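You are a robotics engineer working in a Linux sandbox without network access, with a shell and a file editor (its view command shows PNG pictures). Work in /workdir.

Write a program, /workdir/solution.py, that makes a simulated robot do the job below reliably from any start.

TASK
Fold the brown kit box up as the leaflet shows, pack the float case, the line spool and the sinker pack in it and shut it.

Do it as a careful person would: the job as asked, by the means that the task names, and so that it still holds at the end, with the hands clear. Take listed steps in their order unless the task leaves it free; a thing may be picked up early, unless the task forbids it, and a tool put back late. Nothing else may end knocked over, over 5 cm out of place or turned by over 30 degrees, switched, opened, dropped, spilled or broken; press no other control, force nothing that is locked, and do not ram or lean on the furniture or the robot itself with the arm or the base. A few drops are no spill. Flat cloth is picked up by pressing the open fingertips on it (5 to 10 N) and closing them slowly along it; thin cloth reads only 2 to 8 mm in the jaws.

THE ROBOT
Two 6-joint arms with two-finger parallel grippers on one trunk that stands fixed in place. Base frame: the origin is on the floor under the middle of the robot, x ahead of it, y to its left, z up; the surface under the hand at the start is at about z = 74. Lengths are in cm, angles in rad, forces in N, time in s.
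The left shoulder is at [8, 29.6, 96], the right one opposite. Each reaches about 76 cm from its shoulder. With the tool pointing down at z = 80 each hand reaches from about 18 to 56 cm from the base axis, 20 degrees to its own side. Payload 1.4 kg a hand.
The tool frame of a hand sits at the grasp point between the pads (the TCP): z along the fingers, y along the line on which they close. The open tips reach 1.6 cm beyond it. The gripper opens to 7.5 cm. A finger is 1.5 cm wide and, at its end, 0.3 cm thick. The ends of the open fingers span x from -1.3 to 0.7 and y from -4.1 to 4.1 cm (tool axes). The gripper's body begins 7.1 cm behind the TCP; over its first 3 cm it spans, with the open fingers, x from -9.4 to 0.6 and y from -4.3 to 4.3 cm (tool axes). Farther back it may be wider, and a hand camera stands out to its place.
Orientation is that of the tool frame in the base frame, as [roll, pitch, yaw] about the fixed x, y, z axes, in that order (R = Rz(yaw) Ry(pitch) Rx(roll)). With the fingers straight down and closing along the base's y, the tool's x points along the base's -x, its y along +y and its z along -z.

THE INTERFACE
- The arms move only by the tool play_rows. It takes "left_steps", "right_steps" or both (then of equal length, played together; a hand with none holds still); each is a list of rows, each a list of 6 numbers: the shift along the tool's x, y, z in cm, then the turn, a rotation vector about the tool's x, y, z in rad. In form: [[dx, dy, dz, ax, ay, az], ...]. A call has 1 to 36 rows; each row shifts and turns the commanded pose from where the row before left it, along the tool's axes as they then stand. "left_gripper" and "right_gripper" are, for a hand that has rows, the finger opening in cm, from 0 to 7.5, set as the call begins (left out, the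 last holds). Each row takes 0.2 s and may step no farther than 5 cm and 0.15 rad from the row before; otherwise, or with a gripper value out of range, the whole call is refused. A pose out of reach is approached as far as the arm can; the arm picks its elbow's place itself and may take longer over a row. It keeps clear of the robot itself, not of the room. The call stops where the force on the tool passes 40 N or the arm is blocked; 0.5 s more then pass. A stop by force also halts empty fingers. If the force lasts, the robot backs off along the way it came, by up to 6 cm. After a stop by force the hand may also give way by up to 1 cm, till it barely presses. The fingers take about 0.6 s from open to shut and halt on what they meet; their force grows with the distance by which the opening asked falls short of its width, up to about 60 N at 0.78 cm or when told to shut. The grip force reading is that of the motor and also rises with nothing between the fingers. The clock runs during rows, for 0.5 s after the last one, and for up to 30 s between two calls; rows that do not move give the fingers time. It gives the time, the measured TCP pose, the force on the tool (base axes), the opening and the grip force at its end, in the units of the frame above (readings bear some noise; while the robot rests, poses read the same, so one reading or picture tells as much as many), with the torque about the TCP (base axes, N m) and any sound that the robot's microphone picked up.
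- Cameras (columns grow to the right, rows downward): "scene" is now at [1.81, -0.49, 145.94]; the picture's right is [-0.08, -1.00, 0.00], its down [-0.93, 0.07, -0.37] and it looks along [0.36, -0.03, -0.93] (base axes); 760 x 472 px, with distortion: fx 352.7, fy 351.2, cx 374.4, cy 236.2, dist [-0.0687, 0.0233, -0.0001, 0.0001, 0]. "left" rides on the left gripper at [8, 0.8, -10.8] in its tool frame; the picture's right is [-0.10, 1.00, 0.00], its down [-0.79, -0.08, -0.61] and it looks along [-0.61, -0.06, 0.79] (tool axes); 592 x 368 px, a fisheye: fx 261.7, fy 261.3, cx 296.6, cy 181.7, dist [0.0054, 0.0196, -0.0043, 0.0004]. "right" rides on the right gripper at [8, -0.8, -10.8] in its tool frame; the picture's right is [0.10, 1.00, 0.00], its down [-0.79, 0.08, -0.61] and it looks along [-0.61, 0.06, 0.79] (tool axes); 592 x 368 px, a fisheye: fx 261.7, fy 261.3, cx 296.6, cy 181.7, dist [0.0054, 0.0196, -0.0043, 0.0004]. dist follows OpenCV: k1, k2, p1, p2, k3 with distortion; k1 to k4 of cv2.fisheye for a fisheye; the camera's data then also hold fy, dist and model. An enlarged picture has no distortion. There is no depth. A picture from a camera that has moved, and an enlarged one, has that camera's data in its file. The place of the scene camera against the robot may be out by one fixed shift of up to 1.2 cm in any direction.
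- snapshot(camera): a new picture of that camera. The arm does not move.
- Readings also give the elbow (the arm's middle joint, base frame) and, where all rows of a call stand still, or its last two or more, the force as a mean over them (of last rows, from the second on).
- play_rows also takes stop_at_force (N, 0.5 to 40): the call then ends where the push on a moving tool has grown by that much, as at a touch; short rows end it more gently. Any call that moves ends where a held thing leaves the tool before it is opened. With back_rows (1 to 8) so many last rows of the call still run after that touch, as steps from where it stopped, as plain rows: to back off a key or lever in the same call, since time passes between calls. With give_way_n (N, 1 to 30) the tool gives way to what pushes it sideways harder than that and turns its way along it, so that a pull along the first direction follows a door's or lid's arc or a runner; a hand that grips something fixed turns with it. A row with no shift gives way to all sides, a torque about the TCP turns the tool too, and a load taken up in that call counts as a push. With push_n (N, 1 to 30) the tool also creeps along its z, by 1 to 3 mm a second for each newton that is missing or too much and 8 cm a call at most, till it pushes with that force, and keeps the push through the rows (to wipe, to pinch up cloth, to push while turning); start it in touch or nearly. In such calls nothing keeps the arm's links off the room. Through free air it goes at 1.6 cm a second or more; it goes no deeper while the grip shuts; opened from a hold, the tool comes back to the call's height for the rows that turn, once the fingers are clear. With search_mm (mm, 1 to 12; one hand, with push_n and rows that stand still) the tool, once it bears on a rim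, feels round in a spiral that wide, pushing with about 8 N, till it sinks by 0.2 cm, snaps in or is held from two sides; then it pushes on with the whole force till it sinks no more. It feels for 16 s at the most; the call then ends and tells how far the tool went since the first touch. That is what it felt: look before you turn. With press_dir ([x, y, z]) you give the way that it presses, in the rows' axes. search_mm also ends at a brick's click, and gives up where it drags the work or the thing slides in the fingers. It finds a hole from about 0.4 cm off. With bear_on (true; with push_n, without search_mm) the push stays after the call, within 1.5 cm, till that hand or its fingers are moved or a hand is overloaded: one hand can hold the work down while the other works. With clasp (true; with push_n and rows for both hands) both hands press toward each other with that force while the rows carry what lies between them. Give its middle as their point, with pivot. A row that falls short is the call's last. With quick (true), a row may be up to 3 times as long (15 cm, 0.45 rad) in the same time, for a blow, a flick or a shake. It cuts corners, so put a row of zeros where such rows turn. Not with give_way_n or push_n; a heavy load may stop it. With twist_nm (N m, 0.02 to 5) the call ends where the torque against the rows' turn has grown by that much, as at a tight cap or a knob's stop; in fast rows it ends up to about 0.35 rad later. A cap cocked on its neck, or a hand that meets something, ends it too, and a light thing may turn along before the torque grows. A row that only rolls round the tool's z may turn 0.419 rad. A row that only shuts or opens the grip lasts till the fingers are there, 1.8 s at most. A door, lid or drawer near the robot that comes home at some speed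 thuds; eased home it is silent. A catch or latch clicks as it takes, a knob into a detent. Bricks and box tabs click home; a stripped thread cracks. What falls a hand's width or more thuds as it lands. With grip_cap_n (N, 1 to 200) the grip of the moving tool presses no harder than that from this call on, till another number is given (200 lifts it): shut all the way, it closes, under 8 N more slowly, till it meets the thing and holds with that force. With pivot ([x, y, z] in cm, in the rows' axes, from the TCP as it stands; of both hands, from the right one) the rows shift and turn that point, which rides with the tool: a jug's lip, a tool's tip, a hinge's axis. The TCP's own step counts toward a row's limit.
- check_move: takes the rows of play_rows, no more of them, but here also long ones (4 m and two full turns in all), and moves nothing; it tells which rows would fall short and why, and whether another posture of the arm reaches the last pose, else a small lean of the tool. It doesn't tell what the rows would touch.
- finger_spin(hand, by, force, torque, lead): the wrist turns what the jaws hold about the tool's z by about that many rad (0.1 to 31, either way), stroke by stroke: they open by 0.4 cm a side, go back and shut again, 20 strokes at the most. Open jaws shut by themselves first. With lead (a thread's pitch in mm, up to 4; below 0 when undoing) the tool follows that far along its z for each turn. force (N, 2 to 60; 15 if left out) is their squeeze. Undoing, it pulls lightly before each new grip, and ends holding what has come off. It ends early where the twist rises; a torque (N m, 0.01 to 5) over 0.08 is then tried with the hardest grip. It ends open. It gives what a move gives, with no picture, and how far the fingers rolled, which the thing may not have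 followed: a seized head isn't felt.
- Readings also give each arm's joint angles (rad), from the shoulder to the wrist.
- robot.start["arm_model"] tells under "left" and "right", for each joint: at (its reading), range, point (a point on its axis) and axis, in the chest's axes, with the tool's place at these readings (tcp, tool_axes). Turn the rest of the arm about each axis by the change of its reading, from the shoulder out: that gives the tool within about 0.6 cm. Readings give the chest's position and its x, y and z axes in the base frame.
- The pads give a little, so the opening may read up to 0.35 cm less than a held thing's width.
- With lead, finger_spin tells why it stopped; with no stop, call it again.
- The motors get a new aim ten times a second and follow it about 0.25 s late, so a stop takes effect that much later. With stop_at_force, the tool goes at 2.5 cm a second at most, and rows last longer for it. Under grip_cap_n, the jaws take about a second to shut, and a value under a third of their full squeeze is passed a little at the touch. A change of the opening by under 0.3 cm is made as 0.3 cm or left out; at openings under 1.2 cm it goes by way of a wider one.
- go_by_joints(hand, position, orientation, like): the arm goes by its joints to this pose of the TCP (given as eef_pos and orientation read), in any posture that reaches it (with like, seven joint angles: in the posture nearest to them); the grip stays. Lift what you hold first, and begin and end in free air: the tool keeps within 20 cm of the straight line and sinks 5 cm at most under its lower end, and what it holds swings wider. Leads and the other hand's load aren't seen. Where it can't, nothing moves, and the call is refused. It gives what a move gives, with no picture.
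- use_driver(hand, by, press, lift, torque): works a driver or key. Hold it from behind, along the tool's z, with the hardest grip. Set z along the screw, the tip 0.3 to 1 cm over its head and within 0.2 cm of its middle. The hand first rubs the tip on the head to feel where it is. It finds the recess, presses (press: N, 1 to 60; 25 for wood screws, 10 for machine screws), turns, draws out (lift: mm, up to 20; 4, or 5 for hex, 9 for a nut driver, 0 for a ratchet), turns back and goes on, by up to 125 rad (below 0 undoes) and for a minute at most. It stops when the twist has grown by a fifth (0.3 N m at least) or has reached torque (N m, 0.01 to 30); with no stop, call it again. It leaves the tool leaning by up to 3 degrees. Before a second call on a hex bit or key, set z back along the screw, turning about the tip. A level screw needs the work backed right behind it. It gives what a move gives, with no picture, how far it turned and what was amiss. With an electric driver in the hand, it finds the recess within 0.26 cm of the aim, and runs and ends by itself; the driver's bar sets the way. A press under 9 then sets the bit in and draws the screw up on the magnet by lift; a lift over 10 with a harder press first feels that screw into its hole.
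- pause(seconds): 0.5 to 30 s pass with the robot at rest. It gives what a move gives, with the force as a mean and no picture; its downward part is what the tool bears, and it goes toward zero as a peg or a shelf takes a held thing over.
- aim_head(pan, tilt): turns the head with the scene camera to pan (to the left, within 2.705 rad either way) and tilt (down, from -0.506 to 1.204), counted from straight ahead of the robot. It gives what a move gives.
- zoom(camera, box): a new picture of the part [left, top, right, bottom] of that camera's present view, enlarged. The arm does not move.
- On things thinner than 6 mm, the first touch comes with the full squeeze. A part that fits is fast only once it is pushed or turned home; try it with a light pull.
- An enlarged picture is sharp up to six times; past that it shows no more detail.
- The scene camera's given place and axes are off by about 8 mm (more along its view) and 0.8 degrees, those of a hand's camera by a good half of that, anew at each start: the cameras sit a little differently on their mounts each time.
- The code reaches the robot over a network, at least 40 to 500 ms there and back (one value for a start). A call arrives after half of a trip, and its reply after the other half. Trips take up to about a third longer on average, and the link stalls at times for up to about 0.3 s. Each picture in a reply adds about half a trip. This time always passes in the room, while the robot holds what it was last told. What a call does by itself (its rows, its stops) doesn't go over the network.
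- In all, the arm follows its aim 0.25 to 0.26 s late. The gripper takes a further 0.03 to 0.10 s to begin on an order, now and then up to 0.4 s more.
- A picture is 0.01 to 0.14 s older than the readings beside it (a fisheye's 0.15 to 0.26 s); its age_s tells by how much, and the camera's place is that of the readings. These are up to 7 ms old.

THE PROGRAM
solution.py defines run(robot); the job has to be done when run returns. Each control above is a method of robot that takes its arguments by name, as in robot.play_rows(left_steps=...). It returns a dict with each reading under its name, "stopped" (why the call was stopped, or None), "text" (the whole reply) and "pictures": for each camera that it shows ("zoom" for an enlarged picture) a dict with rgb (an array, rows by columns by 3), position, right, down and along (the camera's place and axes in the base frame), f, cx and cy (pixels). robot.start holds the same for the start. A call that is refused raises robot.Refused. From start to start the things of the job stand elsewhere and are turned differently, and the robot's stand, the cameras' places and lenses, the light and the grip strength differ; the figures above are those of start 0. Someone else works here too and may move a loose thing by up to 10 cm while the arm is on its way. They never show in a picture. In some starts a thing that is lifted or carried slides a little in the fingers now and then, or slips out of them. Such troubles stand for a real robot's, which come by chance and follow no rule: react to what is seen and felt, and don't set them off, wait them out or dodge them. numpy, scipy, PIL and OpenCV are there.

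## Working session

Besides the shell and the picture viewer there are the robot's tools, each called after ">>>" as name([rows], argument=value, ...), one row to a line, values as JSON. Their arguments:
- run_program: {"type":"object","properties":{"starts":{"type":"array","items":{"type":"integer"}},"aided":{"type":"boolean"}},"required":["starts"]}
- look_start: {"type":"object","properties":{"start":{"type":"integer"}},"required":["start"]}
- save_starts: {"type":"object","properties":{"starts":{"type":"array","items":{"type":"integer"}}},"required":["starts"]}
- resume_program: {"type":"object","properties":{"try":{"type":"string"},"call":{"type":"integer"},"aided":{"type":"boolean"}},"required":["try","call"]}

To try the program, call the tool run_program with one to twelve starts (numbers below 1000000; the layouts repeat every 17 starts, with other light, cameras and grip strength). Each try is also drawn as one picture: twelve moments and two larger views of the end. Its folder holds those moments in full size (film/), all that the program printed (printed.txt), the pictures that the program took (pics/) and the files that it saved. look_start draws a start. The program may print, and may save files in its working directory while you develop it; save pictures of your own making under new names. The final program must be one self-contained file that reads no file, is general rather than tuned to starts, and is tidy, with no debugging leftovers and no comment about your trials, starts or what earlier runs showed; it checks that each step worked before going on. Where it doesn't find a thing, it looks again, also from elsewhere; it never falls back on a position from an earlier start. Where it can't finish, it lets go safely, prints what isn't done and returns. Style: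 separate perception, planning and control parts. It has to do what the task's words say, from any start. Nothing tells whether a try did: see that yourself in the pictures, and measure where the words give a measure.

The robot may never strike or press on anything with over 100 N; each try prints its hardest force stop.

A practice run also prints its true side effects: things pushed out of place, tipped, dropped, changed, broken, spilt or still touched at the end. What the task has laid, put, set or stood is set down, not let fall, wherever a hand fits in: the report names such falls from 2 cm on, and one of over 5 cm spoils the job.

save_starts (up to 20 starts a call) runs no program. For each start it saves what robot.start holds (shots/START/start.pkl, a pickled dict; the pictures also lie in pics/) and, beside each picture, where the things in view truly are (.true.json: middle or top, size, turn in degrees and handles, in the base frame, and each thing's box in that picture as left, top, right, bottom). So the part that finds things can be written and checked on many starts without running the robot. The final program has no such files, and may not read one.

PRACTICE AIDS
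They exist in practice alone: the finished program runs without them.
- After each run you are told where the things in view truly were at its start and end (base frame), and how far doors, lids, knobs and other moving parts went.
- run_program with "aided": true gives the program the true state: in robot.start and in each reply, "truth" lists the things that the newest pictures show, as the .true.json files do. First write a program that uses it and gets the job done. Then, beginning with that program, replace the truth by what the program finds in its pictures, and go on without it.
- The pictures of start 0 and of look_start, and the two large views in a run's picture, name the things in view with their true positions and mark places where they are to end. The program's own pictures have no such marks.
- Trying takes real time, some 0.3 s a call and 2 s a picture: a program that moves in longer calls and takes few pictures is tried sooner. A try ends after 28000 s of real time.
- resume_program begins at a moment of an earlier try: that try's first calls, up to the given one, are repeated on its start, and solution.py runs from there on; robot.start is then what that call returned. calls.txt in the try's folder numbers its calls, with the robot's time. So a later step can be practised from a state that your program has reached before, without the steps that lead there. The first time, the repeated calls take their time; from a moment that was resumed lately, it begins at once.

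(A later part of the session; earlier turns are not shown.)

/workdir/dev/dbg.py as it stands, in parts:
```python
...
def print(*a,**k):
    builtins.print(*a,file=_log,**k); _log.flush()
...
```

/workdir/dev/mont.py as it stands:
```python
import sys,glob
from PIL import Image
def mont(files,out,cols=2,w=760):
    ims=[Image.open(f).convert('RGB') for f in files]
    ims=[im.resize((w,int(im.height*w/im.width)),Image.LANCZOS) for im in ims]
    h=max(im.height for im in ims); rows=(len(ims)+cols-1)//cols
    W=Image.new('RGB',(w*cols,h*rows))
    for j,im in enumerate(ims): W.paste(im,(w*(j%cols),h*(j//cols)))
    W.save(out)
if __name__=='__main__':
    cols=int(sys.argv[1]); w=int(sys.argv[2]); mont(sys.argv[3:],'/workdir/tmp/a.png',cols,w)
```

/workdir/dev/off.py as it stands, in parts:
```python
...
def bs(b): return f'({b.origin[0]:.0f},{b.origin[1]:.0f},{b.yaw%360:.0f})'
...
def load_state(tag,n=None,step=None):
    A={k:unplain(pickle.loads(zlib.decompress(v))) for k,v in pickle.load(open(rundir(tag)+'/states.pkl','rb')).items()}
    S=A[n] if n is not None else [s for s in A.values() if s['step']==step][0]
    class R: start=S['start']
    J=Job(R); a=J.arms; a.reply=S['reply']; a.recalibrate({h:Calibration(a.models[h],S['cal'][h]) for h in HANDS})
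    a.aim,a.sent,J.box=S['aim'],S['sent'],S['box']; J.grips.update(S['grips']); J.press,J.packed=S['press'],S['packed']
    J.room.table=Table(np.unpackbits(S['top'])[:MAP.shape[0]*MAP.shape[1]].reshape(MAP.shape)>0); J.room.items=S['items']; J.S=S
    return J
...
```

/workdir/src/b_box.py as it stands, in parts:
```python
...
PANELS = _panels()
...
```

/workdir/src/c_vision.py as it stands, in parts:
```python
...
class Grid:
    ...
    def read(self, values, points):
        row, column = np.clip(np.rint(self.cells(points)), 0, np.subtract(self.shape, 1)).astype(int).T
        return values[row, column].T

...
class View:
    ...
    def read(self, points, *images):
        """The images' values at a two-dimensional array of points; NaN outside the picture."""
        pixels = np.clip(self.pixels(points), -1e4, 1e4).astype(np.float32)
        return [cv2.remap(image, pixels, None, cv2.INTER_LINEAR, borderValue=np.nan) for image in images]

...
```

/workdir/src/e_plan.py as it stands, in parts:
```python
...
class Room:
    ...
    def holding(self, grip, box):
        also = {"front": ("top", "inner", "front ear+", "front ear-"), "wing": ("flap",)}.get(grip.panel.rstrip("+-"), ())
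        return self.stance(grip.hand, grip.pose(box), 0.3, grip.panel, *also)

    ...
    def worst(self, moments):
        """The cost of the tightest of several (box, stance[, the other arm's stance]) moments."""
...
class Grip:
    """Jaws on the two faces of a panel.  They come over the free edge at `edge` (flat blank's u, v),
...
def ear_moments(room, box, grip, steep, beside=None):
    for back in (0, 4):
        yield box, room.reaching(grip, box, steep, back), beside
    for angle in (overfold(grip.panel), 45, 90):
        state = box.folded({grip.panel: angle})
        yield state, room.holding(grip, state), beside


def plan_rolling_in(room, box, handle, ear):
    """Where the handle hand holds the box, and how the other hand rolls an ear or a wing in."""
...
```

```bash
cd /workdir; ls runs/064_start0/pics | grep png | sed -n '/^3[5-9]/p' | tr '\n' ' '; sed -n 366,373p runs/064_start0/calls.txt | cut -c1-200; python3 dev/mont.py 2 760 runs/064_start0/pics/374_zoom.png runs/064_start0/pics/375_left.png runs/064_start0/pics/376_right.png
```

```text
351_left.png 357_zoom.png 358_left.png 359_right.png 363_left.png 364_scene.png 365_zoom.png 367_left.png 374_zoom.png 375_left.png 376_right.png 380_left.png 381_scene.png 384_right.png 389_zoom.png 390_left.png 391_right.png 395_right.png 398_zoom.png 399_left.png 366 719.6 s play_rows
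367 724.0 s play_rows
368 725.7 s play_rows
369 726.0 s zoom
370 726.4 s snapshot
371 726.8 s snapshot
372 728.0 s play_rows
373 729.6 s play_rows
```

View /workdir/tmp/a.png

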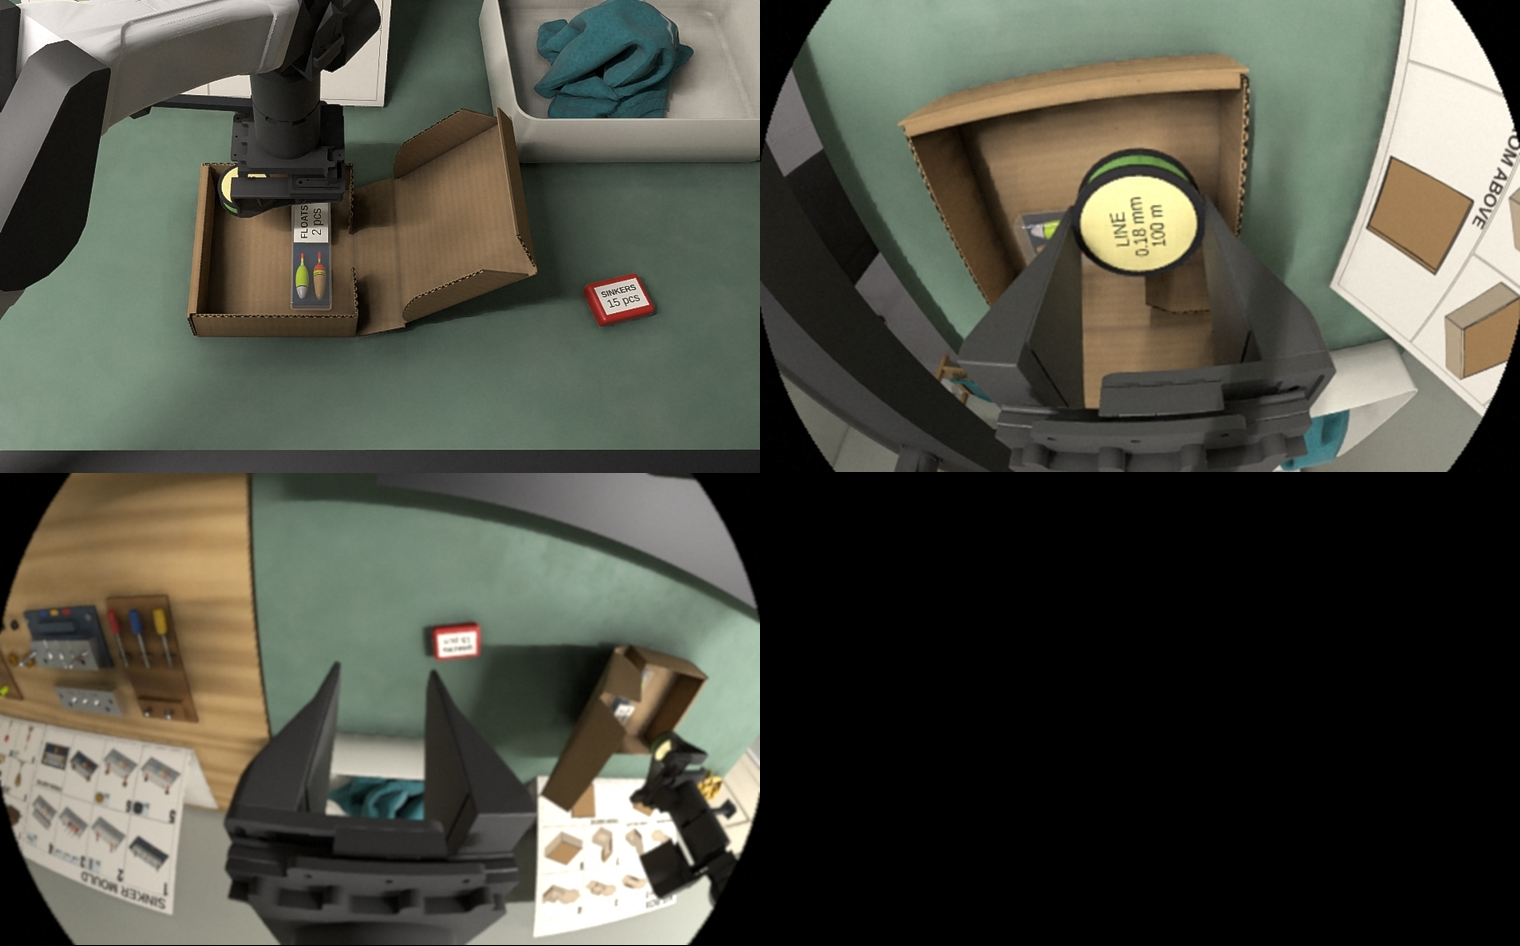

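```bash
cd /workdir; ls runs/064_start0/pics | grep png | sed -n '/^4/p' | tr '\n' ' '; awk '$1>352 && $4!="play_rows"' runs/064_start0/calls.txt | awk '{printf "%s:%s ",$1,$4}'
```

```text
400_right.png 402_zoom.png 403_left.png 404_right.png 413_zoom.png 414_left.png 415_right.png 422_zoom.png 423_left.png 424_right.png 425_scene.png 427_zoom.png 428_left.png 429_right.png 432_zoom.png 433_left.png 434_right.png 443_zoom.png 444_left.png 445_right.png 453_zoom.png 454_left.png 455_right.png 456_zoom.png 457_left.png 458_right.png 354:zoom 355:snapshot 356:snapshot 358:zoom 359:snapshot 360:snapshot 369:zoom 370:snapshot 371:snapshot 378:zoom 379:snapshot 380:snapshot 381:snapshot 383:zoom 384:snapshot 385:snapshot 388:zoom 389:snapshot 390:snapshot 399:zoom 400:snapshot 401:snapshot 408:zoom 409:snapshot 410:snapshot 411:zoom 412:snapshot 413:snapshot 
```

```bash
cd /workdir; python3 dev/mont.py 2 760 runs/064_start0/pics/413_zoom.png runs/064_start0/pics/414_left.png runs/064_start0/pics/415_right.png
```

```text
(no output)
```

View /workdir/tmp/a.png

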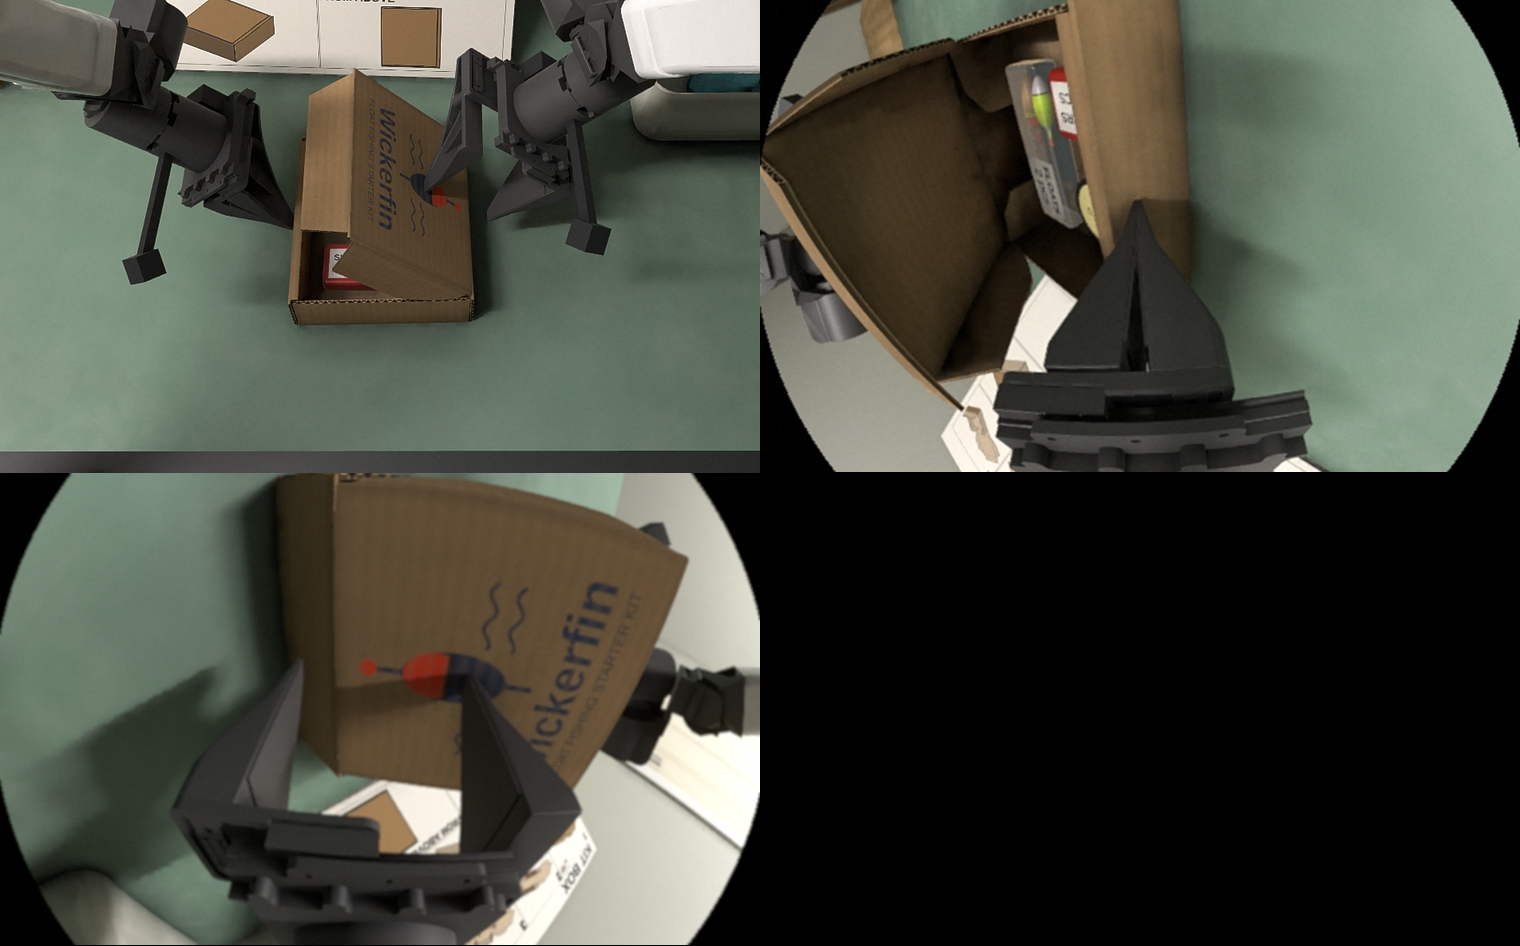

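```bash
cd /workdir; for s in 14 1; do awk '/== 19/{f=1} f' runs/064_start$s/log.txt | head -14 | grep -v look | cut -c1-200; done; awk '/== 12/{f=1} /== 14/{f=0} f' runs/064_start0/log.txt | grep -v " look" | cut -c1-200; sed -n 598,630p src/e_plan.py
```

```text
== 19 shut the lid #411 781s (38.3,0.8,180) F=90 T=78 I=101 B=28 L=19 fl=71 s+=91 w+=86 fe+=90 be+=92 s-=89 w-=88 fe-=90 be-=91 B[38.4 0.7]180
  #412 789s r32[-0.4 18.7 4.7] F[1 -0 -0] w0.0/39 
  #416 794s l13[0.2 -10.9 4.1] F[-2 -0 0] w0.0/34 
  #420 796s l4[0.1 -8.6 4.0] F[-0 0 -0] w0.0/35 
  #421 798s r3[-0.0 14.3 4.0] F[0 -2 -0] w0.0/39 B=30
  #422 801s l14[-0.1 -8.1 4.5] F[-0 6 0] w0.0/35 r14[-0.2 8.1 4.3] F[-0 -6 -0] w0.0/39 B=90 B[38.3 0.4]180
  #423 802s r1[-0.1 8.3 4.5] F[1 -9 1] w2.5/0 L=29 be+=95 be-=95 B[38.4 0.9]180/2
  #424 804s r1[0.1 7.1 6.5] F[1 -6 0] w5.0/1 L=30 be+=97 be-=97 B[38.3 0.8]180
  #425 805s r1[-0.1 6.5 7.7] F[0 -6 0] w7.5/1 L=28 B[38.3 0.7]180
  #426 809s r18[0.2 6.6 7.5] F[-1 -15 -10] w7.5/0 L=40 w+=84 be+=109 be-=109 B[38.7 1.4]181
  #427 811s l4[0.2 -8.2 3.7] F[-0 4 -0] w0.0/35 r4[0.2 6.8 7.4] F[0 -9 -10] w7.5/0  B[38.8 1.7]181
== 19 shut the lid #494 791s (38.7,-3.1,180) F=90 T=81 I=98 B=26 L=17 fl=70 s+=91 w+=86 fe+=90 be+=91 s-=89 w-=85 fe-=90 be-=92 B[38.8 -3.2]180
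  #495 797s r20[-0.1 19.1 4.2] F[0 -0 0] w0.0/37 
  #499 801s l13[-0.1 -11.1 4.1] F[0 -0 1] w0.0/40 
  #503 803s l4[-0.1 -8.8 4.0] F[-1 0 0] w0.0/39 
  #504 804s r4[0.1 14.2 4.1] F[2 -1 0] w0.0/37 B=31
  #505 808s l14[-0.0 -8.3 4.5] F[-0 7 -0] w0.0/40 r14[0.1 8.0 5.1] F[0 -9 -0] w0.0/37 F=90 B=90 L=19 B[38.9 -3.2]179
  #506 809s r1[0.2 7.5 5.8] F[1 -7 0] w2.5/2 L=30 be+=94 be-=94 B[38.9 -3.1]179
  #507 810s r1[0.3 7.0 6.8] F[1 -5 0] w5.0/1 L=28 B[39.0 -3.1]179
  #508 811s r1[0.3 6.5 7.9] F[0 -6 0] w7.5/0 L=26 B[39.0 -3.2]179
  #509 816s r18[0.5 6.4 7.6] F[-3 -15 -10] w7.4/0 L=40 w+=84 be+=108 be-=108 B[39.4 -2.6]180
  #510 817s l4[0.3 -8.5 3.8] F[1 2 0] w0.0/40 r4[0.5 6.7 7.4] F[-2 -6 -9] w7.5/0 F=90 be-=109 B[39.4 -2.3]181
== 12 fold wing+ #245 491s (39.1,5.5,180) F=90 T=80 I=101 B=34 L=18 fl=-1 s+=91 w+=1 fe+=90 be+=91 s-=89 fe-=90 be-=92 B[39.0 5.3]180
  #246 495s l4[0.2 -7.8 2.0] F[2 0 -0] w0.9/60  B[41.9 2.9]165
  #247 500s r22[10.6 21.0 16.3] F[1 -0 0] w7.5/0  B[41.9 2.8]165
  #251 503s r5[10.7 18.7 12.5] F[-0 0 -0] w7.5/0 
  #252 505s r4[10.5 18.8 12.5] F[1 -0 -0] w0.2/60 w+=28 B[41.8 2.9]165
  #253 506s r1[10.5 18.7 12.5] F[-0 -1 -1] w0.2/60  B[41.8 2.8]165
  #254 512s l28[0.2 -7.9 2.1] F[1 1 -5] w0.9/60 r28[6.1 18.9 12.5] F[-4 -2 -2] w0.2/60 B=33 L=16 fl=-19 w+=145
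  #256 524s l14[0.2 -7.8 2.1] F[-2 1 -2] w0.9/60 r14[8.2 17.7 13.5] F[1 2 -0] w0.2/60 B=35 L=15 fl=-4 w+=91
  #257 525s r1[8.0 17.6 13.7] F[1 0 -1] w4.0/0 B=34 w+=86
  #258 526s r3[8.1 20.5 17.1] F[-1 0 1] w4.0/0 
== 13 fold wing- #261 526s (41.9,2.9,164) F=90 T=80 I=101 B=34 L=15 fl=-4 s+=91 w+=86 fe+=90 be+=91 s-=89 fe-=90 be-=92 B[41.8 2.8]165
  #262 530s l4[0.2 -7.9 2.1] F[1 0 -2] w0.9/60  B[38.9 2.7]150
  #263 536s r24[-10.5 23.1 14.5] F[1 0 -0] w4.0/0  B[38.8 2.7]150
  #267 539s r5[-11.0 20.0 12.0] F[0 -0 0] w4.0/0  B[38.8 2.8]150
  #268 541s r4[-10.9 20.0 11.7] F[-0 0 -0] w0.2/60 B=33 L=16 B[38.8 2.7]150
  #269 542s r1[-10.9 20.0 11.7] F[-0 0 -0] w0.2/60 
  #270 549s l32[0.3 -7.9 2.1] F[-2 1 -3] w0.9/60 r32[-5.6 19.3 12.4] F[2 1 1] w0.2/60 B=30 L=18 fl=-19 w-=148 B[38.8 2.6]150
  #272 560s l14[0.3 -7.9 2.2] F[0 -0 -1] w0.9/60 r14[-8.1 18.0 13.4] F[-2 -2 -0] w0.2/60 L=19 fl=0 w-=91 B[38.8 2.7]150
  #273 562s r1[-8.0 18.0 13.4] F[-1 0 -1] w4.0/0 w-=88
  #274 563s r4[-8.2 20.8 17.1] F[-2 -1 1] w4.0/0 
def ear_options(hand, ear):
    """(cost, (grip, steep)) pairs.  Jaws whose slanted side faces the crease lean away from it, clear of the wall."""
    away = PANELS[ear][2] @ Grip(hand, ear, 0, 0, 1).sideways
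    grips = [(lean / 100, Grip(hand, ear, 0.2 * away, lean * away, -away, 2.0)) for lean in (0, 15)]
    grips += [(abs(lean - 20) / 100, Grip(hand, ear, 0.5 * away, lean * away, away, 1.7)) for lean in (20, 30, 40)]
    return [(cost + steep / 100, (grip, steep)) for cost, grip in grips for steep in (0, 25)]


def ear_moments(room, box, grip, steep, beside=None):
    for back in (0, 4):
        yield box, room.reaching(grip, box, steep, back), beside
    for angle in (overfold(grip.panel), 45, 90):
        state = box.folded({grip.panel: angle})
        yield state, room.holding(grip, state), beside


def plan_rolling_in(room, box, handle, ear):
    """Where the handle hand holds the box, and how the other hand rolls an ear or a wing in."""
    found = {}

    def rate(place):
        holding = room.holding(handle, place)
        strain = room.worst([(place, holding)])
        if strain < IMPOSSIBLE:
            cost, found[place] = cheapest(ear_options(other(handle.hand), ear),
                                          lambda option: room.worst(ear_moments(room, place, *option, holding)))
            return strain + cost
        return IMPOSSIBLE

    place = cheapest(places(room, box, middle(room, box), (-6, -3, 0, 3, 6, 9), (0, -15, 15, -30, 30, -45, 45)), rate, "fold the " + ear)[1]
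    return (place, *found[place])
```

```bash
cd /workdir; cat src/h_job.py src/f_arm.py
```

```text
# ======================================================================================
# Control: handling the box
# ======================================================================================

class Handling:
    """The box as it is believed to stand, the hands' holds on it, and the moves that all steps share."""

    def __init__(self, robot):
        self.arms = Arms(robot)
        self.eyes = Eyes(self.arms)
        self.room = Room(self.arms.kinematics, Table(np.ones(MAP.shape, bool)))
        self.box, self.press, self.cargo, self.grips, self.packed = NO_BOX, None, None, self.arms.laden, {}

    # ---- free moves

    def beside(self, hand):
        """The stance of the other arm."""
        return self.room.stance(other(hand), self.arms.pose(other(hand)), self.arms.opening(other(hand)))

    def travel(self, hand, pose, opening=None):
        arms = self.arms
        path = route(self.room, self.box, hand, arms.aim[hand], pose, arms.opening(hand) if opening is None else opening, self.beside(hand))
        arms.follow(hand, path + [pose], opening, **({} if opening is None else {"grip_cap_n": 200}))
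        arms.realign(hand)

    def park(self, hand):
        if np.linalg.norm(self.arms.aim[hand][0] - PARKED[hand][0]) > 3:
            self.travel(hand, PARKED[hand])

    def withdraw(self, hand, by):
        """Shift a hand, as far as it reaches."""
        poses = straight(self.arms.aim[hand], shifted(self.arms.aim[hand], by), 1.5)
        poses = list(itertools.takewhile(lambda pose: self.room.within_reach(hand, pose), poses))
        if poses:
            self.arms.follow(hand, poses)

    def make_way(self, hand, moments):
        """Move a free hand aside if it is in the way at one of these (box, the other arm's stance) moments."""
        def in_the_way(pose):
            stance = self.room.stance(hand, pose, self.arms.opening(hand))
            stance.room *= 2
            return max(self.room.strain(box, stance, beside) for box, beside in moments) > 0.3

        if in_the_way(self.arms.aim[hand]):
            aside = vec(0, 1 if hand == "left" else -1, 0)
            poses = (shifted(self.arms.aim[hand], far * unit(way)) for far in (6, 12) for way in (UP, UP + aside, aside))
            self.travel(hand, next(itertools.filterfalse(in_the_way, poses), PARKED[hand]))

    def approach(self, hand, pose_at, opening, **doubts):
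        """Go to a pose that depends on the box's place and look from there, till the box is where it was expected."""
        for _ in range(3):
            pose = pose_at(self.box)
            if other(hand) not in self.grips and not self.press:
                self.make_way(other(hand), [(self.box, self.room.stance(hand, pose, opening or 0))])
            self.travel(hand, pose, opening)
            self.look(hand, **doubts)
            if np.linalg.norm(pose_at(self.box)[0] - pose[0]) < 3:
                return
        raise Trouble("the box does not stay in its place")

    # ---- pinching

    def take(self, grip, steep):
        """Pinch a panel, coming `steep` degrees steeper than it stands; the panel turns up into the jaws."""
        arms, hand = self.arms, grip.hand
        self.approach(hand, lambda box: backed(grip.steep(box, steep), 4), grip.opening(steep))
        arms.follow(hand, [backed(grip.steep(self.box, steep), back) for back in (4, 2.6, 1.3, 0, 0)])
        self.box = self.box.folded({grip.panel: self.box.angles[grip.panel] + steep})
        arms.go(hand, grip.pose(self.box), rows=4, grip=0, grip_cap_n=200)
        arms.hold_still(hand, 1, grip=0)
        self.grips[hand] = grip
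        self.check_grips()

    def check_grips(self):
        for hand, grip in list(self.grips.items()):
            if not 0.1 < self.arms.opening(hand) < 1.2:
                del self.grips[hand]
                raise Trouble(f"the {hand} hand does not hold the {grip.panel}")

    def release(self, hand, opening=4.0):
        self.arms.hold_still(hand, 1, grip=opening, grip_cap_n=200)
        self.grips.pop(hand, None)
        self.withdraw(hand, -4.5 * self.arms.aim[hand][1][:, 2])

    def carry(self, *states, pulls=(0, 0), step=2.5, angle=0.09):
        """Take the box through the given states, with all hands that grip it.

        The hands pull the lid taut between them, with a force that runs through the values of `pulls`."""
        boxes = []
        for goal in states:
            last = (boxes or [self.box])[-1]
            between = [last.toward(goal, share) for share in (0, 0.5, 1)]
            n = max(sum(len(straight(grip.pose(a), grip.pose(b), step, angle)) for a, b in zip(between, between[1:]))
                    for grip in self.grips.values())
            boxes += [last.toward(goal, i / n) for i in range(1, n + 1)]
        paths, shares = {}, np.linspace(0, 1, len(boxes) + 1)[1:]
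        for hand, grip in self.grips.items():
            q, Q = grip.pose(self.box)
            p, R = (q, Q) if pulls[0] else self.arms.aim[hand]
            tensions = np.interp(shares, np.linspace(0, 1, len(pulls)), pulls) * (1 if grip.panel == "flap" else -1)
            paths[hand] = []
            for box, share, tension in zip(boxes, shares, tensions):
                t, T = grip.pose(box)
                pose = t + (p - q) * (1 - share), rot(rotvec(R @ Q.T) * (1 - share)) @ T
                paths[hand].append(self.arms.kinematics[hand].pushing(pose, box.place("lid")[1][:, 1] * tension, box.on_panel("lid", 0, 28.55)))
        try:
            self.arms.play(paths)
        finally:
            self.box = min([self.box] + boxes, key=lambda box: sum(apart(grip.pose(box), self.arms.pose(hand)) for hand, grip in self.grips.items()))
        self.box = boxes[-1]
        self.check_grips()

    def bring(self, place):
        """Carry the box to a place with the one hand that grips it, the other hand making way."""
        (holder, grip), = self.grips.items()
        states = [self.box.toward(place, share) for share in (0.25, 0.5, 0.75, 1)]
        self.make_way(other(holder), [(state, self.room.holding(grip, state)) for state in states])
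        self.carry(place)

    def crease(self, rest, over, pull=0):
        """Fold by way of `rest` to `over`, let the crease set, and come back."""
        self.carry(rest, over, pulls=(0, pull, pull, pull))
        self.arms.wait(7)
        self.carry(rest, pulls=(pull, 0))

    # ---- pinning

    def hold_down(self, press):
        """Pin the box to the table."""
        arms, hand, high = self.arms, press.hand, 3 if self.box.angles["side+"] < 20 else 7
        self.approach(hand, lambda box: press.pose(box, high), 0)
        arms.follow(hand, [press.pose(self.box, height) for height in (high, 3, 1.8, 0.9, 0.5)])
        self.press = press
        arms.go(hand, arms.pushing(hand, press.pose(self.box), -22 * UP, press.on_tool), rows=4)

    def clamp(self, grip):
        """Pin the box to the table by a side wall, which is held upright."""
        self.take(grip, 0)
        self.press, self.box = self.grips.pop(grip.hand), self.box.folded({grip.panel: UPRIGHT})
        self.arms.go(grip.hand, self.arms.pushing(grip.hand, grip.pose(self.box), -20 * UP), rows=4)

    def let_up(self):
        press, self.press = self.press, None
        self.arms.follow(press.hand, [shifted(self.arms.pose(press.hand), 0.5 * UP)])
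        if isinstance(press, Grip):
            self.release(press.hand)
        else:
            self.withdraw(press.hand, (4.5 if self.box.angles["side+"] < 20 else 7.5) * UP)

    def push_blank(self, push, place):
        """Push the flat blank to a place, with fingertips that slide on the table."""
        arms, hand, before = self.arms, push.fork.hand, self.box
        self.approach(hand, lambda box: push.pose(box, 1.5, 4), 0)
        box = self.box

        def sliding(pose, along):
            return arms.pushing(hand, pose, along - 4 * UP, push.on_tool)

        if np.linalg.norm(box.origin - before.origin) < 1.5:
            poses = [push.pose(box, off) for off in (1.5, 0.75)] + [push.pose(box.toward(place, share)) for share in np.linspace(0, 1, 16)]
            arms.follow(hand, [push.pose(box, 1.5, height) for height in (4, 2.5, 1.2, 0.5)] + [sliding(poses[0], 0)] * 2
                        + [sliding(pose, 2 * unit(poses[-1][0] - poses[0][0])) for pose in poses[1:]] + [sliding(poses[-1], 0)])
            self.box = place
            arms.follow(hand, [push.pose(place, off, height) for off, height in ((0.3, 0), (1, 0.6), (1, 2.5), (1, 4))])
            self.look(hand)

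    # ---- carrying items

    def check_item(self, hand, item):
        if abs(self.arms.opening(hand) - item.size[1]) > 0.8:
            self.cargo, self.room.loads[hand] = None, NO_LOAD
            raise Trouble(f"the {hand} hand does not hold the {item.name}")

    def lay_item(self, pick, goal, high):
        arms, hand = self.arms, pick.hand
        arms.follow(hand, [pick.pose(goal, height) for height in (*np.arange(high, 2, -1.5), 1.3, 0.5, 0, -0.3, -0.3)])
        self.check_item(hand, goal)
        if arms.pose(hand)[0][2] > pick.pose(goal)[0][2] + 2.3:
            arms.go(hand, pick.pose(goal, high))
            raise Trouble(f"the {goal.name} does not go down")
        arms.hold_still(hand, 2, grip=goal.size[1] + 0.8)
        self.cargo, self.room.loads[hand], self.room.items[goal.name] = None, NO_LOAD, goal
        arms.follow(hand, [pick.pose(goal, height) for height in (0.5, 1.5, 3, 5, 7.5)])

    # ---- letting go

    def put_back(self):
        if self.cargo:
            pick, item = self.cargo
            self.check_item(pick.hand, item)
            self.travel(pick.hand, pick.pose(item, 4))
            self.lay_item(pick, item, 4)

    def let_go(self):
        """Set down what is held, and take both hands away."""
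        for move in (self.put_back, self.lower, self.open_hands, *(functools.partial(self.park, hand) for hand in HANDS)):
            with contextlib.suppress(Trouble):
                move()

    def lower(self):
        for hand, grip in list(self.grips.items()):
            if not 0.1 < self.arms.opening(hand) < 1.2 or len(self.grips) > 1 and hand == list(self.grips)[-1]:
                self.release(hand)
                self.box = self.box.folded({grip.panel: 0.55 * self.box.angles[grip.panel]})
        if self.grips and self.box.R[2, 2] < cosd(4):
            self.bring(self.box.levelled())

    def open_hands(self):
        """A hand that pins the box down leaves last."""
        for hand in HANDS:
            if np.linalg.norm(self.arms.aim[hand][0] - PARKED[hand][0]) > 3 and not (self.press and self.press.hand == hand):
                opening = self.arms.opening(hand)
                self.release(hand, max(4.5, opening) if opening > 0.1 else 0)
        if self.press:
            self.let_up()
        self.box = self.box.levelled()


# ======================================================================================
# Control: the arms
# ======================================================================================

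class Stopped(Trouble):
    """A move ended early or fell short."""


class Arms:
    """Turns true tool poses into rows, and readings into true tool poses."""

    LAG = np.radians([0.12, 0.38, 0.18, 0.26, 0.25, 0.2])      # by which friction holds each joint back

    def __init__(self, robot):
        self.robot, self.reply = robot, robot.start
        self.models = {hand: Kinematics(robot.start, hand) for hand in HANDS}
        self.kinematics, self.calibration = dict(self.models), {hand: Calibration(self.models[hand]) for hand in HANDS}
        self.aim, self.sent, self.heading, self.laden, self.clicks = {}, {}, {}, {}, 0
        for hand in HANDS:
            self.restart(hand)

    def restart(self, hand):
        self.aim[hand], self.sent[hand], self.heading[hand] = self.pose(hand), self.reading(hand), np.zeros(6)

    def realign(self, hand):
        """In free air the tool stands where it is commanded to; take a mismatch as an error in what was sent."""
        (p, R), (q, Q) = self.pose(hand), self.aim[hand]
        if np.linalg.norm(p - q) > 0.3 or np.linalg.norm(rotvec(R @ Q.T)) > 0.02:
            self.sent[hand] = self.sent[hand][0] + p - q, R @ Q.T @ self.sent[hand][1]

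    def recalibrate(self, calibration):
        self.calibration = calibration
        for hand in HANDS:
            self.aim[hand], self.kinematics[hand] = self.pose(hand), calibration[hand].arm

    def reading(self, hand):
        return (np.array(self.reply[hand + "_eef_pos"], float),
                Rotation.from_euler("xyz", self.reply[hand + "_orientation"]).as_matrix())

    def joints(self, hand):
        return np.array(self.reply[hand + "_joint angles"])[Kinematics.JOINTS]

    def pose(self, hand):
        return self.calibration[hand].true(self.reading(hand), self.joints(hand))

    def tip(self, hand, on_tool=(0.0, 0.0, 1.6)):
        p, R = self.pose(hand)
        return p + R @ on_tool

    def force(self, hand):
        return np.array(self.reply[hand + "_ft_force"], float)

    def opening(self, hand):
        return self.reply[hand + "_gripper_width"]

    def squeeze(self, hand):
        return self.reply[hand + "_finger_force"]

    def rows(self, hand, poses):
        kinematics, rows = self.kinematics[hand], []
        last = kinematics.solve(self.aim[hand])[0]
        for pose in poses:
            q = kinematics.solve(pose)[0]
            self.heading[hand] = np.clip(self.heading[hand] + (q - last) / 0.004, -1, 1)
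            p, R = self.sent[hand]
            goal = self.calibration[hand].read(pose, q, self.LAG * self.heading[hand])
            shift, spin = R.T @ (goal[0] - p), rotvec(R.T @ goal[1])
            shift, spin = (v * min(1.0, most / (np.linalg.norm(v) + 1e-9)) for v, most in ((shift, 4.95), (spin, 0.149)))
            rows.append([*map(float, shift), *map(float, spin)])
            self.aim[hand], self.sent[hand], last = pose, (p + R @ shift, R @ rot(spin)), q
        return rows

    def play(self, paths, grips=None, **options):
        """Take each hand through its poses, the hands in step; raises Stopped where an arm did not follow."""
        last, dense = {hand: self.aim[hand] for hand in paths}, {hand: [] for hand in paths}
        for poses in zip(*paths.values()):
            n = max(len(straight(last[hand], pose, 4.5, 0.125)) for hand, pose in zip(paths, poses))
            for hand, pose in zip(paths, poses):
                dense[hand] += straight(last[hand], pose, 4.5, 0.125, n)
                last[hand] = pose
        options.update({hand + "_gripper": float(np.clip(width, 0, 7.5)) for hand, width in (grips or {}).items()})
        while dense[hand]:
            steps = {hand + "_steps": self.rows(hand, poses[:36]) for hand, poses in dense.items()}
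            self.reply = self.robot.play_rows(**steps, **options)
            stopped, short = self.reply["stopped"], [hand for hand in paths for key in self.reply if key.startswith(hand + " hand out of reach")]
            self.clicks += self.reply["text"].count("click")
            resting = {hand: [self.aim[hand]] * 2 for hand in HANDS if hand not in paths}
            for hand in HANDS if stopped else short:
                self.restart(hand)
            brushed = re.search(r"row (\d+) \((\w+) hand\): the held thing left", stopped or "")
            if brushed and brushed[2] not in self.laden:
                if resting:
                    self.play(resting)
                return self.play({hand: poses[int(brushed[1]) - 1:] for hand, poses in dense.items()}, **options)
            if stopped or short:
                raise Stopped(stopped or f"{short[0]} hand out of reach")
            dense = {hand: poses[36:] for hand, poses in dense.items()}

    def follow(self, hand, poses, grip=None, **options):
        self.play({hand: poses}, None if grip is None else {hand: grip}, **options)

    def go(self, hand, pose, rows=1, step=3.0, **options):
        self.follow(hand, straight(self.aim[hand], pose, step, rows=rows), **options)

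    def hold_still(self, hand, rows=2, **options):
        self.follow(hand, [self.aim[hand]] * rows, **options)

    def wait(self, seconds):
        self.reply = self.robot.pause(seconds=seconds)

    def pushing(self, hand, pose, force, on_tool=(0.0, 0.0, 1.6)):
        return self.kinematics[hand].pushing(pose, force, pose[0] + pose[1] @ on_tool)
```

```bash
cd /workdir; cat dev/off.py; cat dev/t22.py; cat dev/dbg.py | head -120
```

```text
# offline import of the library
import glob,pickle,sys,json,time
src=''.join(open(f).read() for f in sorted(glob.glob('/workdir/src/[a-z]_*.py')))
exec(compile(src,'src','exec'))
np.set_printoptions(precision=2, suppress=True, linewidth=200)
def start(n): return pickle.load(open(f'/workdir/shots/{n}/start.pkl','rb'))
class Fake:
    def __init__(s,n): s.start=start(n)
def things(n): return {t['name']:t for f in glob.glob(f'/workdir/shots/{n}/pics/*.true.json') for t in json.load(open(f))['things']}
TOPS=pickle.load(open('/workdir/dev/tops.pkl','rb'))
for n,(m,dx,dy) in {3:(5,0,0),13:(6,-2,0),14:(2,-4,0),15:(7,0,5),16:(7,0,10)}.items(): TOPS.setdefault(n,np.roll(TOPS[m],(2*dx,2*dy),(0,1)))
def setup(n):
    T=things(n); b=T['brown kit box']; A=Arms(Fake(n))
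    room=Room(A.kinematics,Table(TOPS[n])); room.items={k:Item(k,*T[k]['centre'][:2],T[k]['yaw']) for k in Item.SIZES}
    return A,room,Box.on_table(*b['centre'][:2],b['yaw'])
def bs(b): return f'({b.origin[0]:.0f},{b.origin[1]:.0f},{b.yaw%360:.0f})'
def unplain(o):
    if isinstance(o,dict): return {k:unplain(v) for k,v in o.items()}
    if isinstance(o,(tuple,list)) and o and isinstance(o[0],str) and o[0] in ('Box','Grip','Item','Press','Pick'):
        if o[0]=='Box': return Box(*o[1:])
        g=object.__new__(globals()[o[0]]); g.__dict__.update(o[1]); return g
    if isinstance(o,(tuple,list)): return type(o)(unplain(v) for v in o)
    return o
def fmt(v,n=1): return '['+' '.join(f'{x:.{n}f}' for x in v)+']'
def rundir(tag): return glob.glob('/workdir/runs/'+tag)[0]
import zlib
def load_state(tag,n=None,step=None):
    A={k:unplain(pickle.loads(zlib.decompress(v))) for k,v in pickle.load(open(rundir(tag)+'/states.pkl','rb')).items()}
    S=A[n] if n is not None else [s for s in A.values() if s['step']==step][0]
    class R: start=S['start']
    J=Job(R); a=J.arms; a.reply=S['reply']; a.recalibrate({h:Calibration(a.models[h],S['cal'][h]) for h in HANDS})
    a.aim,a.sent,J.box=S['aim'],S['sent'],S['box']; J.grips.update(S['grips']); J.press,J.packed=S['press'],S['packed']
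    J.room.table=Table(np.unpackbits(S['top'])[:MAP.shape[0]*MAP.shape[1]].reshape(MAP.shape)>0); J.room.items=S['items']; J.S=S
    return J
def why(room,box,st,beside=None):
    centres,radii=st.balls; near=centres[:-7]; r=radii[:-7]; f=box.distance(near[:18],st.touching)-r[:18]
    o={'room':st.room,'plate':st.from_plate().min(),'table':(near[18:,2]-TABLE_Z-r[18:]).min(),'boxF':f.min(),'boxH':(box.distance(near[18:])-r[18:]).min(),
       'leaf':(room.table.clearance(near)-r).min(),'items':min([(i.distance(near)-r).min() for i in room.items.values()]+[99])}
    if beside is not None:
        c,q=beside.balls; o['arm']=(np.linalg.norm(centres[:,None]-c,axis=2)-radii[:,None]-q).min()
    return ' '.join(f'{k}={v:.2f}' for k,v in o.items() if v<(0.25 if k=='room' else 5 if k=='arm' else 2))
from PIL import Image
def picture(path):
    p=json.load(open(path[:-4]+'.json')); p=p.get('camera',p) if isinstance(p.get('camera'),dict) else p; p['rgb']=np.array(Image.open(path).convert('RGB')); return p
def calibrated(J,path):
    p=picture(path); v=View(p); h=path[:-4].split('_')[-1]
    if h in ('scene','zoom'): return v.moved(*J.S['scene'])
    p0=json.load(open(path.rsplit('/',1)[0]+f'/000_{h}.json')); s=J.S['start']; t0=vec(*s[h+'_eef_pos']); R0=Rotation.from_euler('xyz',s[h+'_orientation']).as_matrix()
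    A0=np.array([p0[a] for a in ('right','down','along')]).T; R=Rotation.from_matrix(v.axes@np.linalg.inv(A0)@R0).as_matrix(); t=v.eye-R@R0.T@(vec(*p0['position'])-t0)
    return v.moved(*J.arms.calibration[h].view((t,R),J.arms.models[h].solve((t,R))[0]))
src_=open('/workdir/dev/fake.py').read().split("if __name__")[0]; exec(src_)
def why(room,box,st,beside):
    centres,radii=st.balls; near=centres[:-7]; r=radii[:-7]
    o={'room':st.room,'plate':st.from_plate().min(),'table':(near[:,2]-TABLE_Z-r).min(),'boxF':(box.distance(near[:18])-r[:18]).min(),'boxH':(box.distance(near[18:])-r[18:]).min(),
       'leaf':(room.table.clearance(near)-r).min(),'items':min([(i.distance(near)-r).min() for i in room.items.values()]+[99])}
    if beside is not None:
        c,q=beside.balls; o['arm']=(np.linalg.norm(centres[:,None]-c,axis=2)-radii[:,None]-q).min()
    return ' '.join(f'{k}={v:.2f}' for k,v in o.items())
_route=route
def route(room,box,hand,a,b,opening,beside):
    try: return _route(room,box,hand,a,b,opening,beside)
    except Trouble:
        print('  opening',opening,bs(box))
        for n,p in (('a',a),('b',b)):
            st=room.stance(hand,p,opening); print('  ',n,p[0],p[1][:,2],st.joints,why(room,box,st,beside))
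        print('   other',beside.pose[0])
        raise
if __name__=='__main__':
  for n in map(int,sys.argv[1:]): trial(n)

# ---- development only
import builtins, pickle, zlib, sys, time
np.set_printoptions(precision=2, suppress=True, linewidth=200)
_log=open('log.txt','w')
def print(*a,**k):
    builtins.print(*a,file=_log,**k); _log.flush()
def fmt(v,n=1): return '['+' '.join(f'{x:.{n}f}' for x in v)+']'
TRUE={'right side':'side+','left side':'side-','right front ear':'front ear+','left front ear':'front ear-','right back ear':'back ear+','left back ear':'back ear-',
 'front wall':'front','wall top':'top','inner wall':'inner','back wall':'back','lid':'lid','lid flap':'flap','right lid wing':'wing+','left lid wing':'wing-'}
ABBR={'side+':'s+','side-':'s-','front ear+':'fe+','front ear-':'fe-','back ear+':'be+','back ear-':'be-','front':'F','top':'T','inner':'I','back':'B','lid':'L','flap':'fl','wing+':'w+','wing-':'w-'}
class Truth:
    def __init__(s): s.box=Box.on_table(0,0,0); s.tilt=0; s.items={}; s.shown={}
    def take(s,r):
        for t in r.get('truth',[]):
            n=t['name'].replace('brown kit box ','')
            if n in TRUE: s.box.angles[TRUE[n]]=t['now']
            elif n=='brown kit box': s.box=Box.on_table(*t['centre'][:2],t['yaw'],s.box.angles); s.tilt=t['tilt']; s.z=t['centre'][2]
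            else: s.items[n]=t
        P=[];Q=[]; flat=Box((0,0,0),np.eye(3),s.box.angles)
        for t in r.get('truth',[]):
            n=t['name'].replace('brown kit box ','')
            if n in TRUE and PANELS[TRUE[n]][0] in ('base','side+','side-'):
                P.append(flat.on_panel(TRUE[n],*PANELS[TRUE[n]][1])); Q.append(t['pivot'])
            elif n=='brown kit box': P.append(vec(0,0,.15)); Q.append(t['centre'])
        if len(P)>3:
            P=np.array(P);Q=np.array(Q,float); R=Rotation.align_vectors(Q-Q.mean(0),P-P.mean(0))[0].as_matrix()
            o=Q.mean(0)-R@P.mean(0)
            s.box=Box(o,R,s.box.angles) if s.tilt>0.7 or o[2]>74.15 else Box.on_table(*o[:2],Box(o,R).yaw,s.box.angles)
        else: s.box=Box(s.box.origin,s.box.R,s.box.angles)
        seen={TRUE.get(t['name'].replace('brown kit box ','')):t for t in r.get('truth',[])}
        piv={k:seen[k]['pivot'] for k in ('lid','flap','wing+','wing-') if k in seen}
        hid=[k for k in ('back','lid') if k not in seen]
        if piv and hid:
            def f(x):
                b=s.box.folded(dict(zip(hid,x)))
                return np.r_[np.concatenate([(s.box.R.T@(b.on_panel(k,*PANELS[k][1])-p))[1:] for k,p in piv.items() if k in('lid','flap')]+[[]]),(x-x0)/300]
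            x0=np.array([s.box.angles[k] for k in hid]); s.box=s.box.folded(dict(zip(hid,least_squares(f,x0).x)))
    def text(s,full=False):
        o=' '.join(f'{ABBR[k]}={v:.0f}' for k,v in s.box.angles.items() if (full and abs(v)>0.5) or abs(v-s.shown.get(k,0))>0.9)
        s.shown.update({k:v for k,v in s.box.angles.items() if abs(v-s.shown.get(k,0))>0.9})
        b=f' B{fmt(s.box.origin[:2])}{s.box.yaw%360:.0f}'+(f'/{s.tilt:.0f}' if s.tilt else '')
        if b!=s.shown.get('b') or full: o+=b
        s.shown['b']=b; return o
truth=Truth()
class Spy:
    """wraps the robot: logs each call"""
    def __init__(s,robot):
        s.r=robot; s.start=dict(robot.start); s.Refused=robot.Refused; s.n=0; s.clock=0; truth.take(s.start); s.aided='truth' in s.start
        if STATE: s.start.update(STATE_START); s.n=STATE[0]
    def __getattr__(s,name):
        def call(**k):
            r=getattr(s.r,name)(**k); s.n+=1; truth.take(r); s.clock=r.get('clock',s.clock)
            for p in r.get('pictures',{}).values(): p['n']=s.n; p['name']='zoom' if name=='zoom' else k.get('camera')
            if name=='play_rows':
                o=f"  #{s.n} {r['clock']:.0f}s"
                for h in HANDS:
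                    if h+'_steps' in k:
                        A=JOB.arms; A.reply=r; p,R=A.pose(h); b=truth.box if s.aided else JOB.box
                        o+=f" {h[0]}{len(k[h+'_steps'])}{fmt(b.local(p+1.6*R[:,2]))} F{fmt(-b.R.T@r[h+'_ft_force'],0)} w{r[h+'_gripper_width']:.1f}/{r[h+'_finger_force']:.0f}"
                ex=[l[:90] for l in r['text'].split('\n') if 'out of reach' not in l and not l.startswith(('stopped','left_','right_','chest','head','clock','left joints','right joints','stops so','truth'))]
                print(o,truth.text() if s.aided else '',*ex)
            bad=[l for l in r['text'].split('\n') if 'out of reach' in l or l.startswith('stopped')]
            if bad: print('!!',s.n,*[l[:110] for l in bad],*[fmt(r[h+'_ft_force'],0) for h in HANDS])
            return r
        return call
def bs(b): return f'({b.origin[0]:.1f},{b.origin[1]:.1f},{b.yaw%360:.0f})'
def angles(b): return ' '.join(f'{ABBR[k]}={v:.0f}' for k,v in b.angles.items() if abs(v)>2)
def plain(o):
    if isinstance(o,Box): return ('Box',o.origin,o.R,dict(o.angles))
    if isinstance(o,(Grip,Item,Press,Pick)): return (type(o).__name__,dict(o.__dict__))
    if isinstance(o,View): return ('View',{k:v for k,v in o.lens.items() if k!='rgb'},o.eye,o.axes,o.cast)
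    if isinstance(o,dict): return {k:plain(v) for k,v in o.items()}
    if isinstance(o,(list,tuple)): return type(o)(plain(v) for v in o)
    return o
def unplain(o):
    if isinstance(o,dict): return {k:unplain(v) for k,v in o.items()}
    if isinstance(o,tuple) and o and isinstance(o[0],str):
        if o[0]=='Box': return Box(*o[1:])
        g=object.__new__(globals()[o[0]]); g.__dict__.update(o[1]); return g
    return o
SAVED={}; LOOKS=[]
def save_state(J,step):
    A=J.arms
    SAVED[A.robot.n]=zlib.compress(pickle.dumps(plain(dict(aim=A.aim,sent=A.sent,heading=A.heading,box=None if J.box is NO_BOX else J.box,grips=J.grips,angles=truth.box.angles,
        cal={h:A.calibration[h].errors for h in HANDS},items=J.room.items,top=np.packbits(J.room.table.inside>0),press=J.press,packed=J.packed,loads=J.room.loads,
        casts=J.eyes.casts,scene=J.eyes.scene_error,step=step,clicks=A.clicks,reply={k:v for k,v in A.reply.items() if k not in ('pictures','truth','arm_model')},
        start={k:v for k,v in A.robot.start.items() if k not in ('pictures','truth')}))))
    pickle.dump(SAVED,open('states.pkl','wb'))
def restore(J,S):
    A=J.arms; A.reply=S['reply']
    A.recalibrate({h:Calibration(A.models[h],S['cal'][h]) for h in HANDS})
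    A.aim,A.sent,A.heading,J.box=S['aim'],S['sent'],S['heading'],S['box'] or NO_BOX; J.grips.update(S['grips'])
    J.room.table=Table(np.unpackbits(S['top'])[:MAP.shape[0]*MAP.shape[1]].reshape(MAP.shape)>0); J.room.items=S['items']; J.room.loads=S['loads']
    J.press,J.packed,J.eyes.casts,J.eyes.scene_error=S['press'],S['packed'],S['casts'],S['scene']
    truth.box.angles.update(S['angles']); A.clicks=S.get('clicks',2*(S['step']>10)); J.packed={k:(*v,0)[:3] for k,v in J.packed.items()}
S0=unplain(pickle.loads(zlib.decompress(STATE[1]))) if STATE else None
STATE_START=S0 and S0['start']
def box_error(b,t):
    d=t.local(b.origin); w=np.degrees(rotvec(t.R.T@b.R))
    return f'{fmt(d)}{fmt(w,0)} '+' '.join(f'{ABBR[k]}{b.angles[k]-t.angles[k]:+.0f}' for k in CREASES if abs(b.angles[k]-t.angles[k])>3.5)
_follow=follow_box
def follow_box(views,top,box,doubt,holds,tolerance):
    R=JOB.arms.robot; t=Box(truth.box.origin,truth.box.R,truth.box.angles)
    LOOKS.append(plain(dict(n=R.n,views=views,box=box,doubt=doubt,holds=holds,truth=t if R.aided else None,top=np.packbits(top))))
    pickle.dump(LOOKS,open('looks.pkl','wb'))
    b=_follow(views,top,box,doubt,holds,tolerance); m=Evidence(views[0][0],top).misfit(b)
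    print(f' look #{R.n} mis{m:.0f}',*(['err',box_error(b,t),'| prior',box_error(box,t)[:30]] if R.aided else [bs(b),'moved',box_error(b,box)]))
    return b
_note=Seeing.note_item
def note_item(J,view,score,item,*a):
    ok=_note(J,view,score,item,*a); t=truth.items.get(item.name); it=J.room.items.get(item.name)
    print(f'  item #{J.arms.robot.n} {item.name[:6]} {score:.2f} {ok}',*([fmt(it.centre[:2]),f'{it.yaw:.0f}'] if ok else []),*(['true',fmt(t['centre']),t['yaw']] if t else [])); return ok
Seeing.note_item=note_item
_calibrate=calibrate
def calibrate(kin,sightings,box):
    r=_calibrate(kin,sightings,box); pickle.dump(plain((sightings,box,truth.box)),open('cal.pkl','wb'))
    print(' cal misfits',fmt(r[2]),'err',box_error(r[1],truth.box),*[fmt(np.degrees(r[0][h].zeros)) for h in HANDS]); return r
_attempt=attempt
def attempt(J,step,**k):
```

```bash
cd /workdir; export OMP_NUM_THREADS=1; cat > dev/t43.py <<'E'
exec(open('/workdir/dev/off.py').read())
for tag in ('064_start0','064_start14','064_start1'):
  for step,wing in ((12,'wing+'),(13,'wing-')):
    J=load_state(tag,step=step); h=list(J.grips.values())[0]
    print(tag,wing,h, plan_rolling_in(J.room,J.box,h,wing)[1:], end=' | ')
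    for lean in (15,25,35):
        def eo(hand,ear,lean=lean):
            away = PANELS[ear][2] @ Grip(hand, ear, 0, 0, 1).sideways
            return [(steep/100,(Grip(hand, ear, 0.6 * away, lean * away, -away, 1.7),steep)) for steep in (0,25)]
        old=ear_options; ear_options=eo; oo=overfold; overfold=lambda p:162
        try:
            p,g,s=plan_rolling_in(J.room,J.box,h,wing); hold=J.room.holding(h,p)
            print(lean,bs(p),s,'%.2f'%J.room.worst(ear_moments(J.room,p,g,s,hold)),end='; ')
        except Trouble as e: print(lean,'no',end='; ')
        ear_options=old; overfold=oo
    print()
E
python3 dev/t43.py
```

```text
064_start0 wing+ left front along 0 lean 0 facing -1.0 (right wing+ along 0.2 lean 0.0 facing -1.0, 25) | 15 no; 25 no; 35 no; 
064_start0 wing- left front along 0 lean 0 facing -1.0 (right wing- along -0.2 lean -0.0 facing 1.0, 0) | 15 no; 25 no; 35 no; 
064_start14 wing+ left front along 0 lean 0 facing -1.0 (right wing+ along 0.2 lean 0.0 facing -1.0, 25) | 15 no; 25 no; 35 no; 
064_start14 wing- left front along 0 lean 0 facing -1.0 (right wing- along -0.2 lean -0.0 facing 1.0, 0) | 15 no; 25 no; 35 no; 
064_start1 wing+ left front along 0 lean 0 facing -1.0 (right wing+ along 0.2 lean 0.0 facing -1.0, 25) | 15 no; 25 no; 35 no; 
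064_start1 wing- left front along 0 lean 0 facing -1.0 (right wing- along -0.2 lean -0.0 facing 1.0, 0) | 15 no; 25 no; 35 no; 
```

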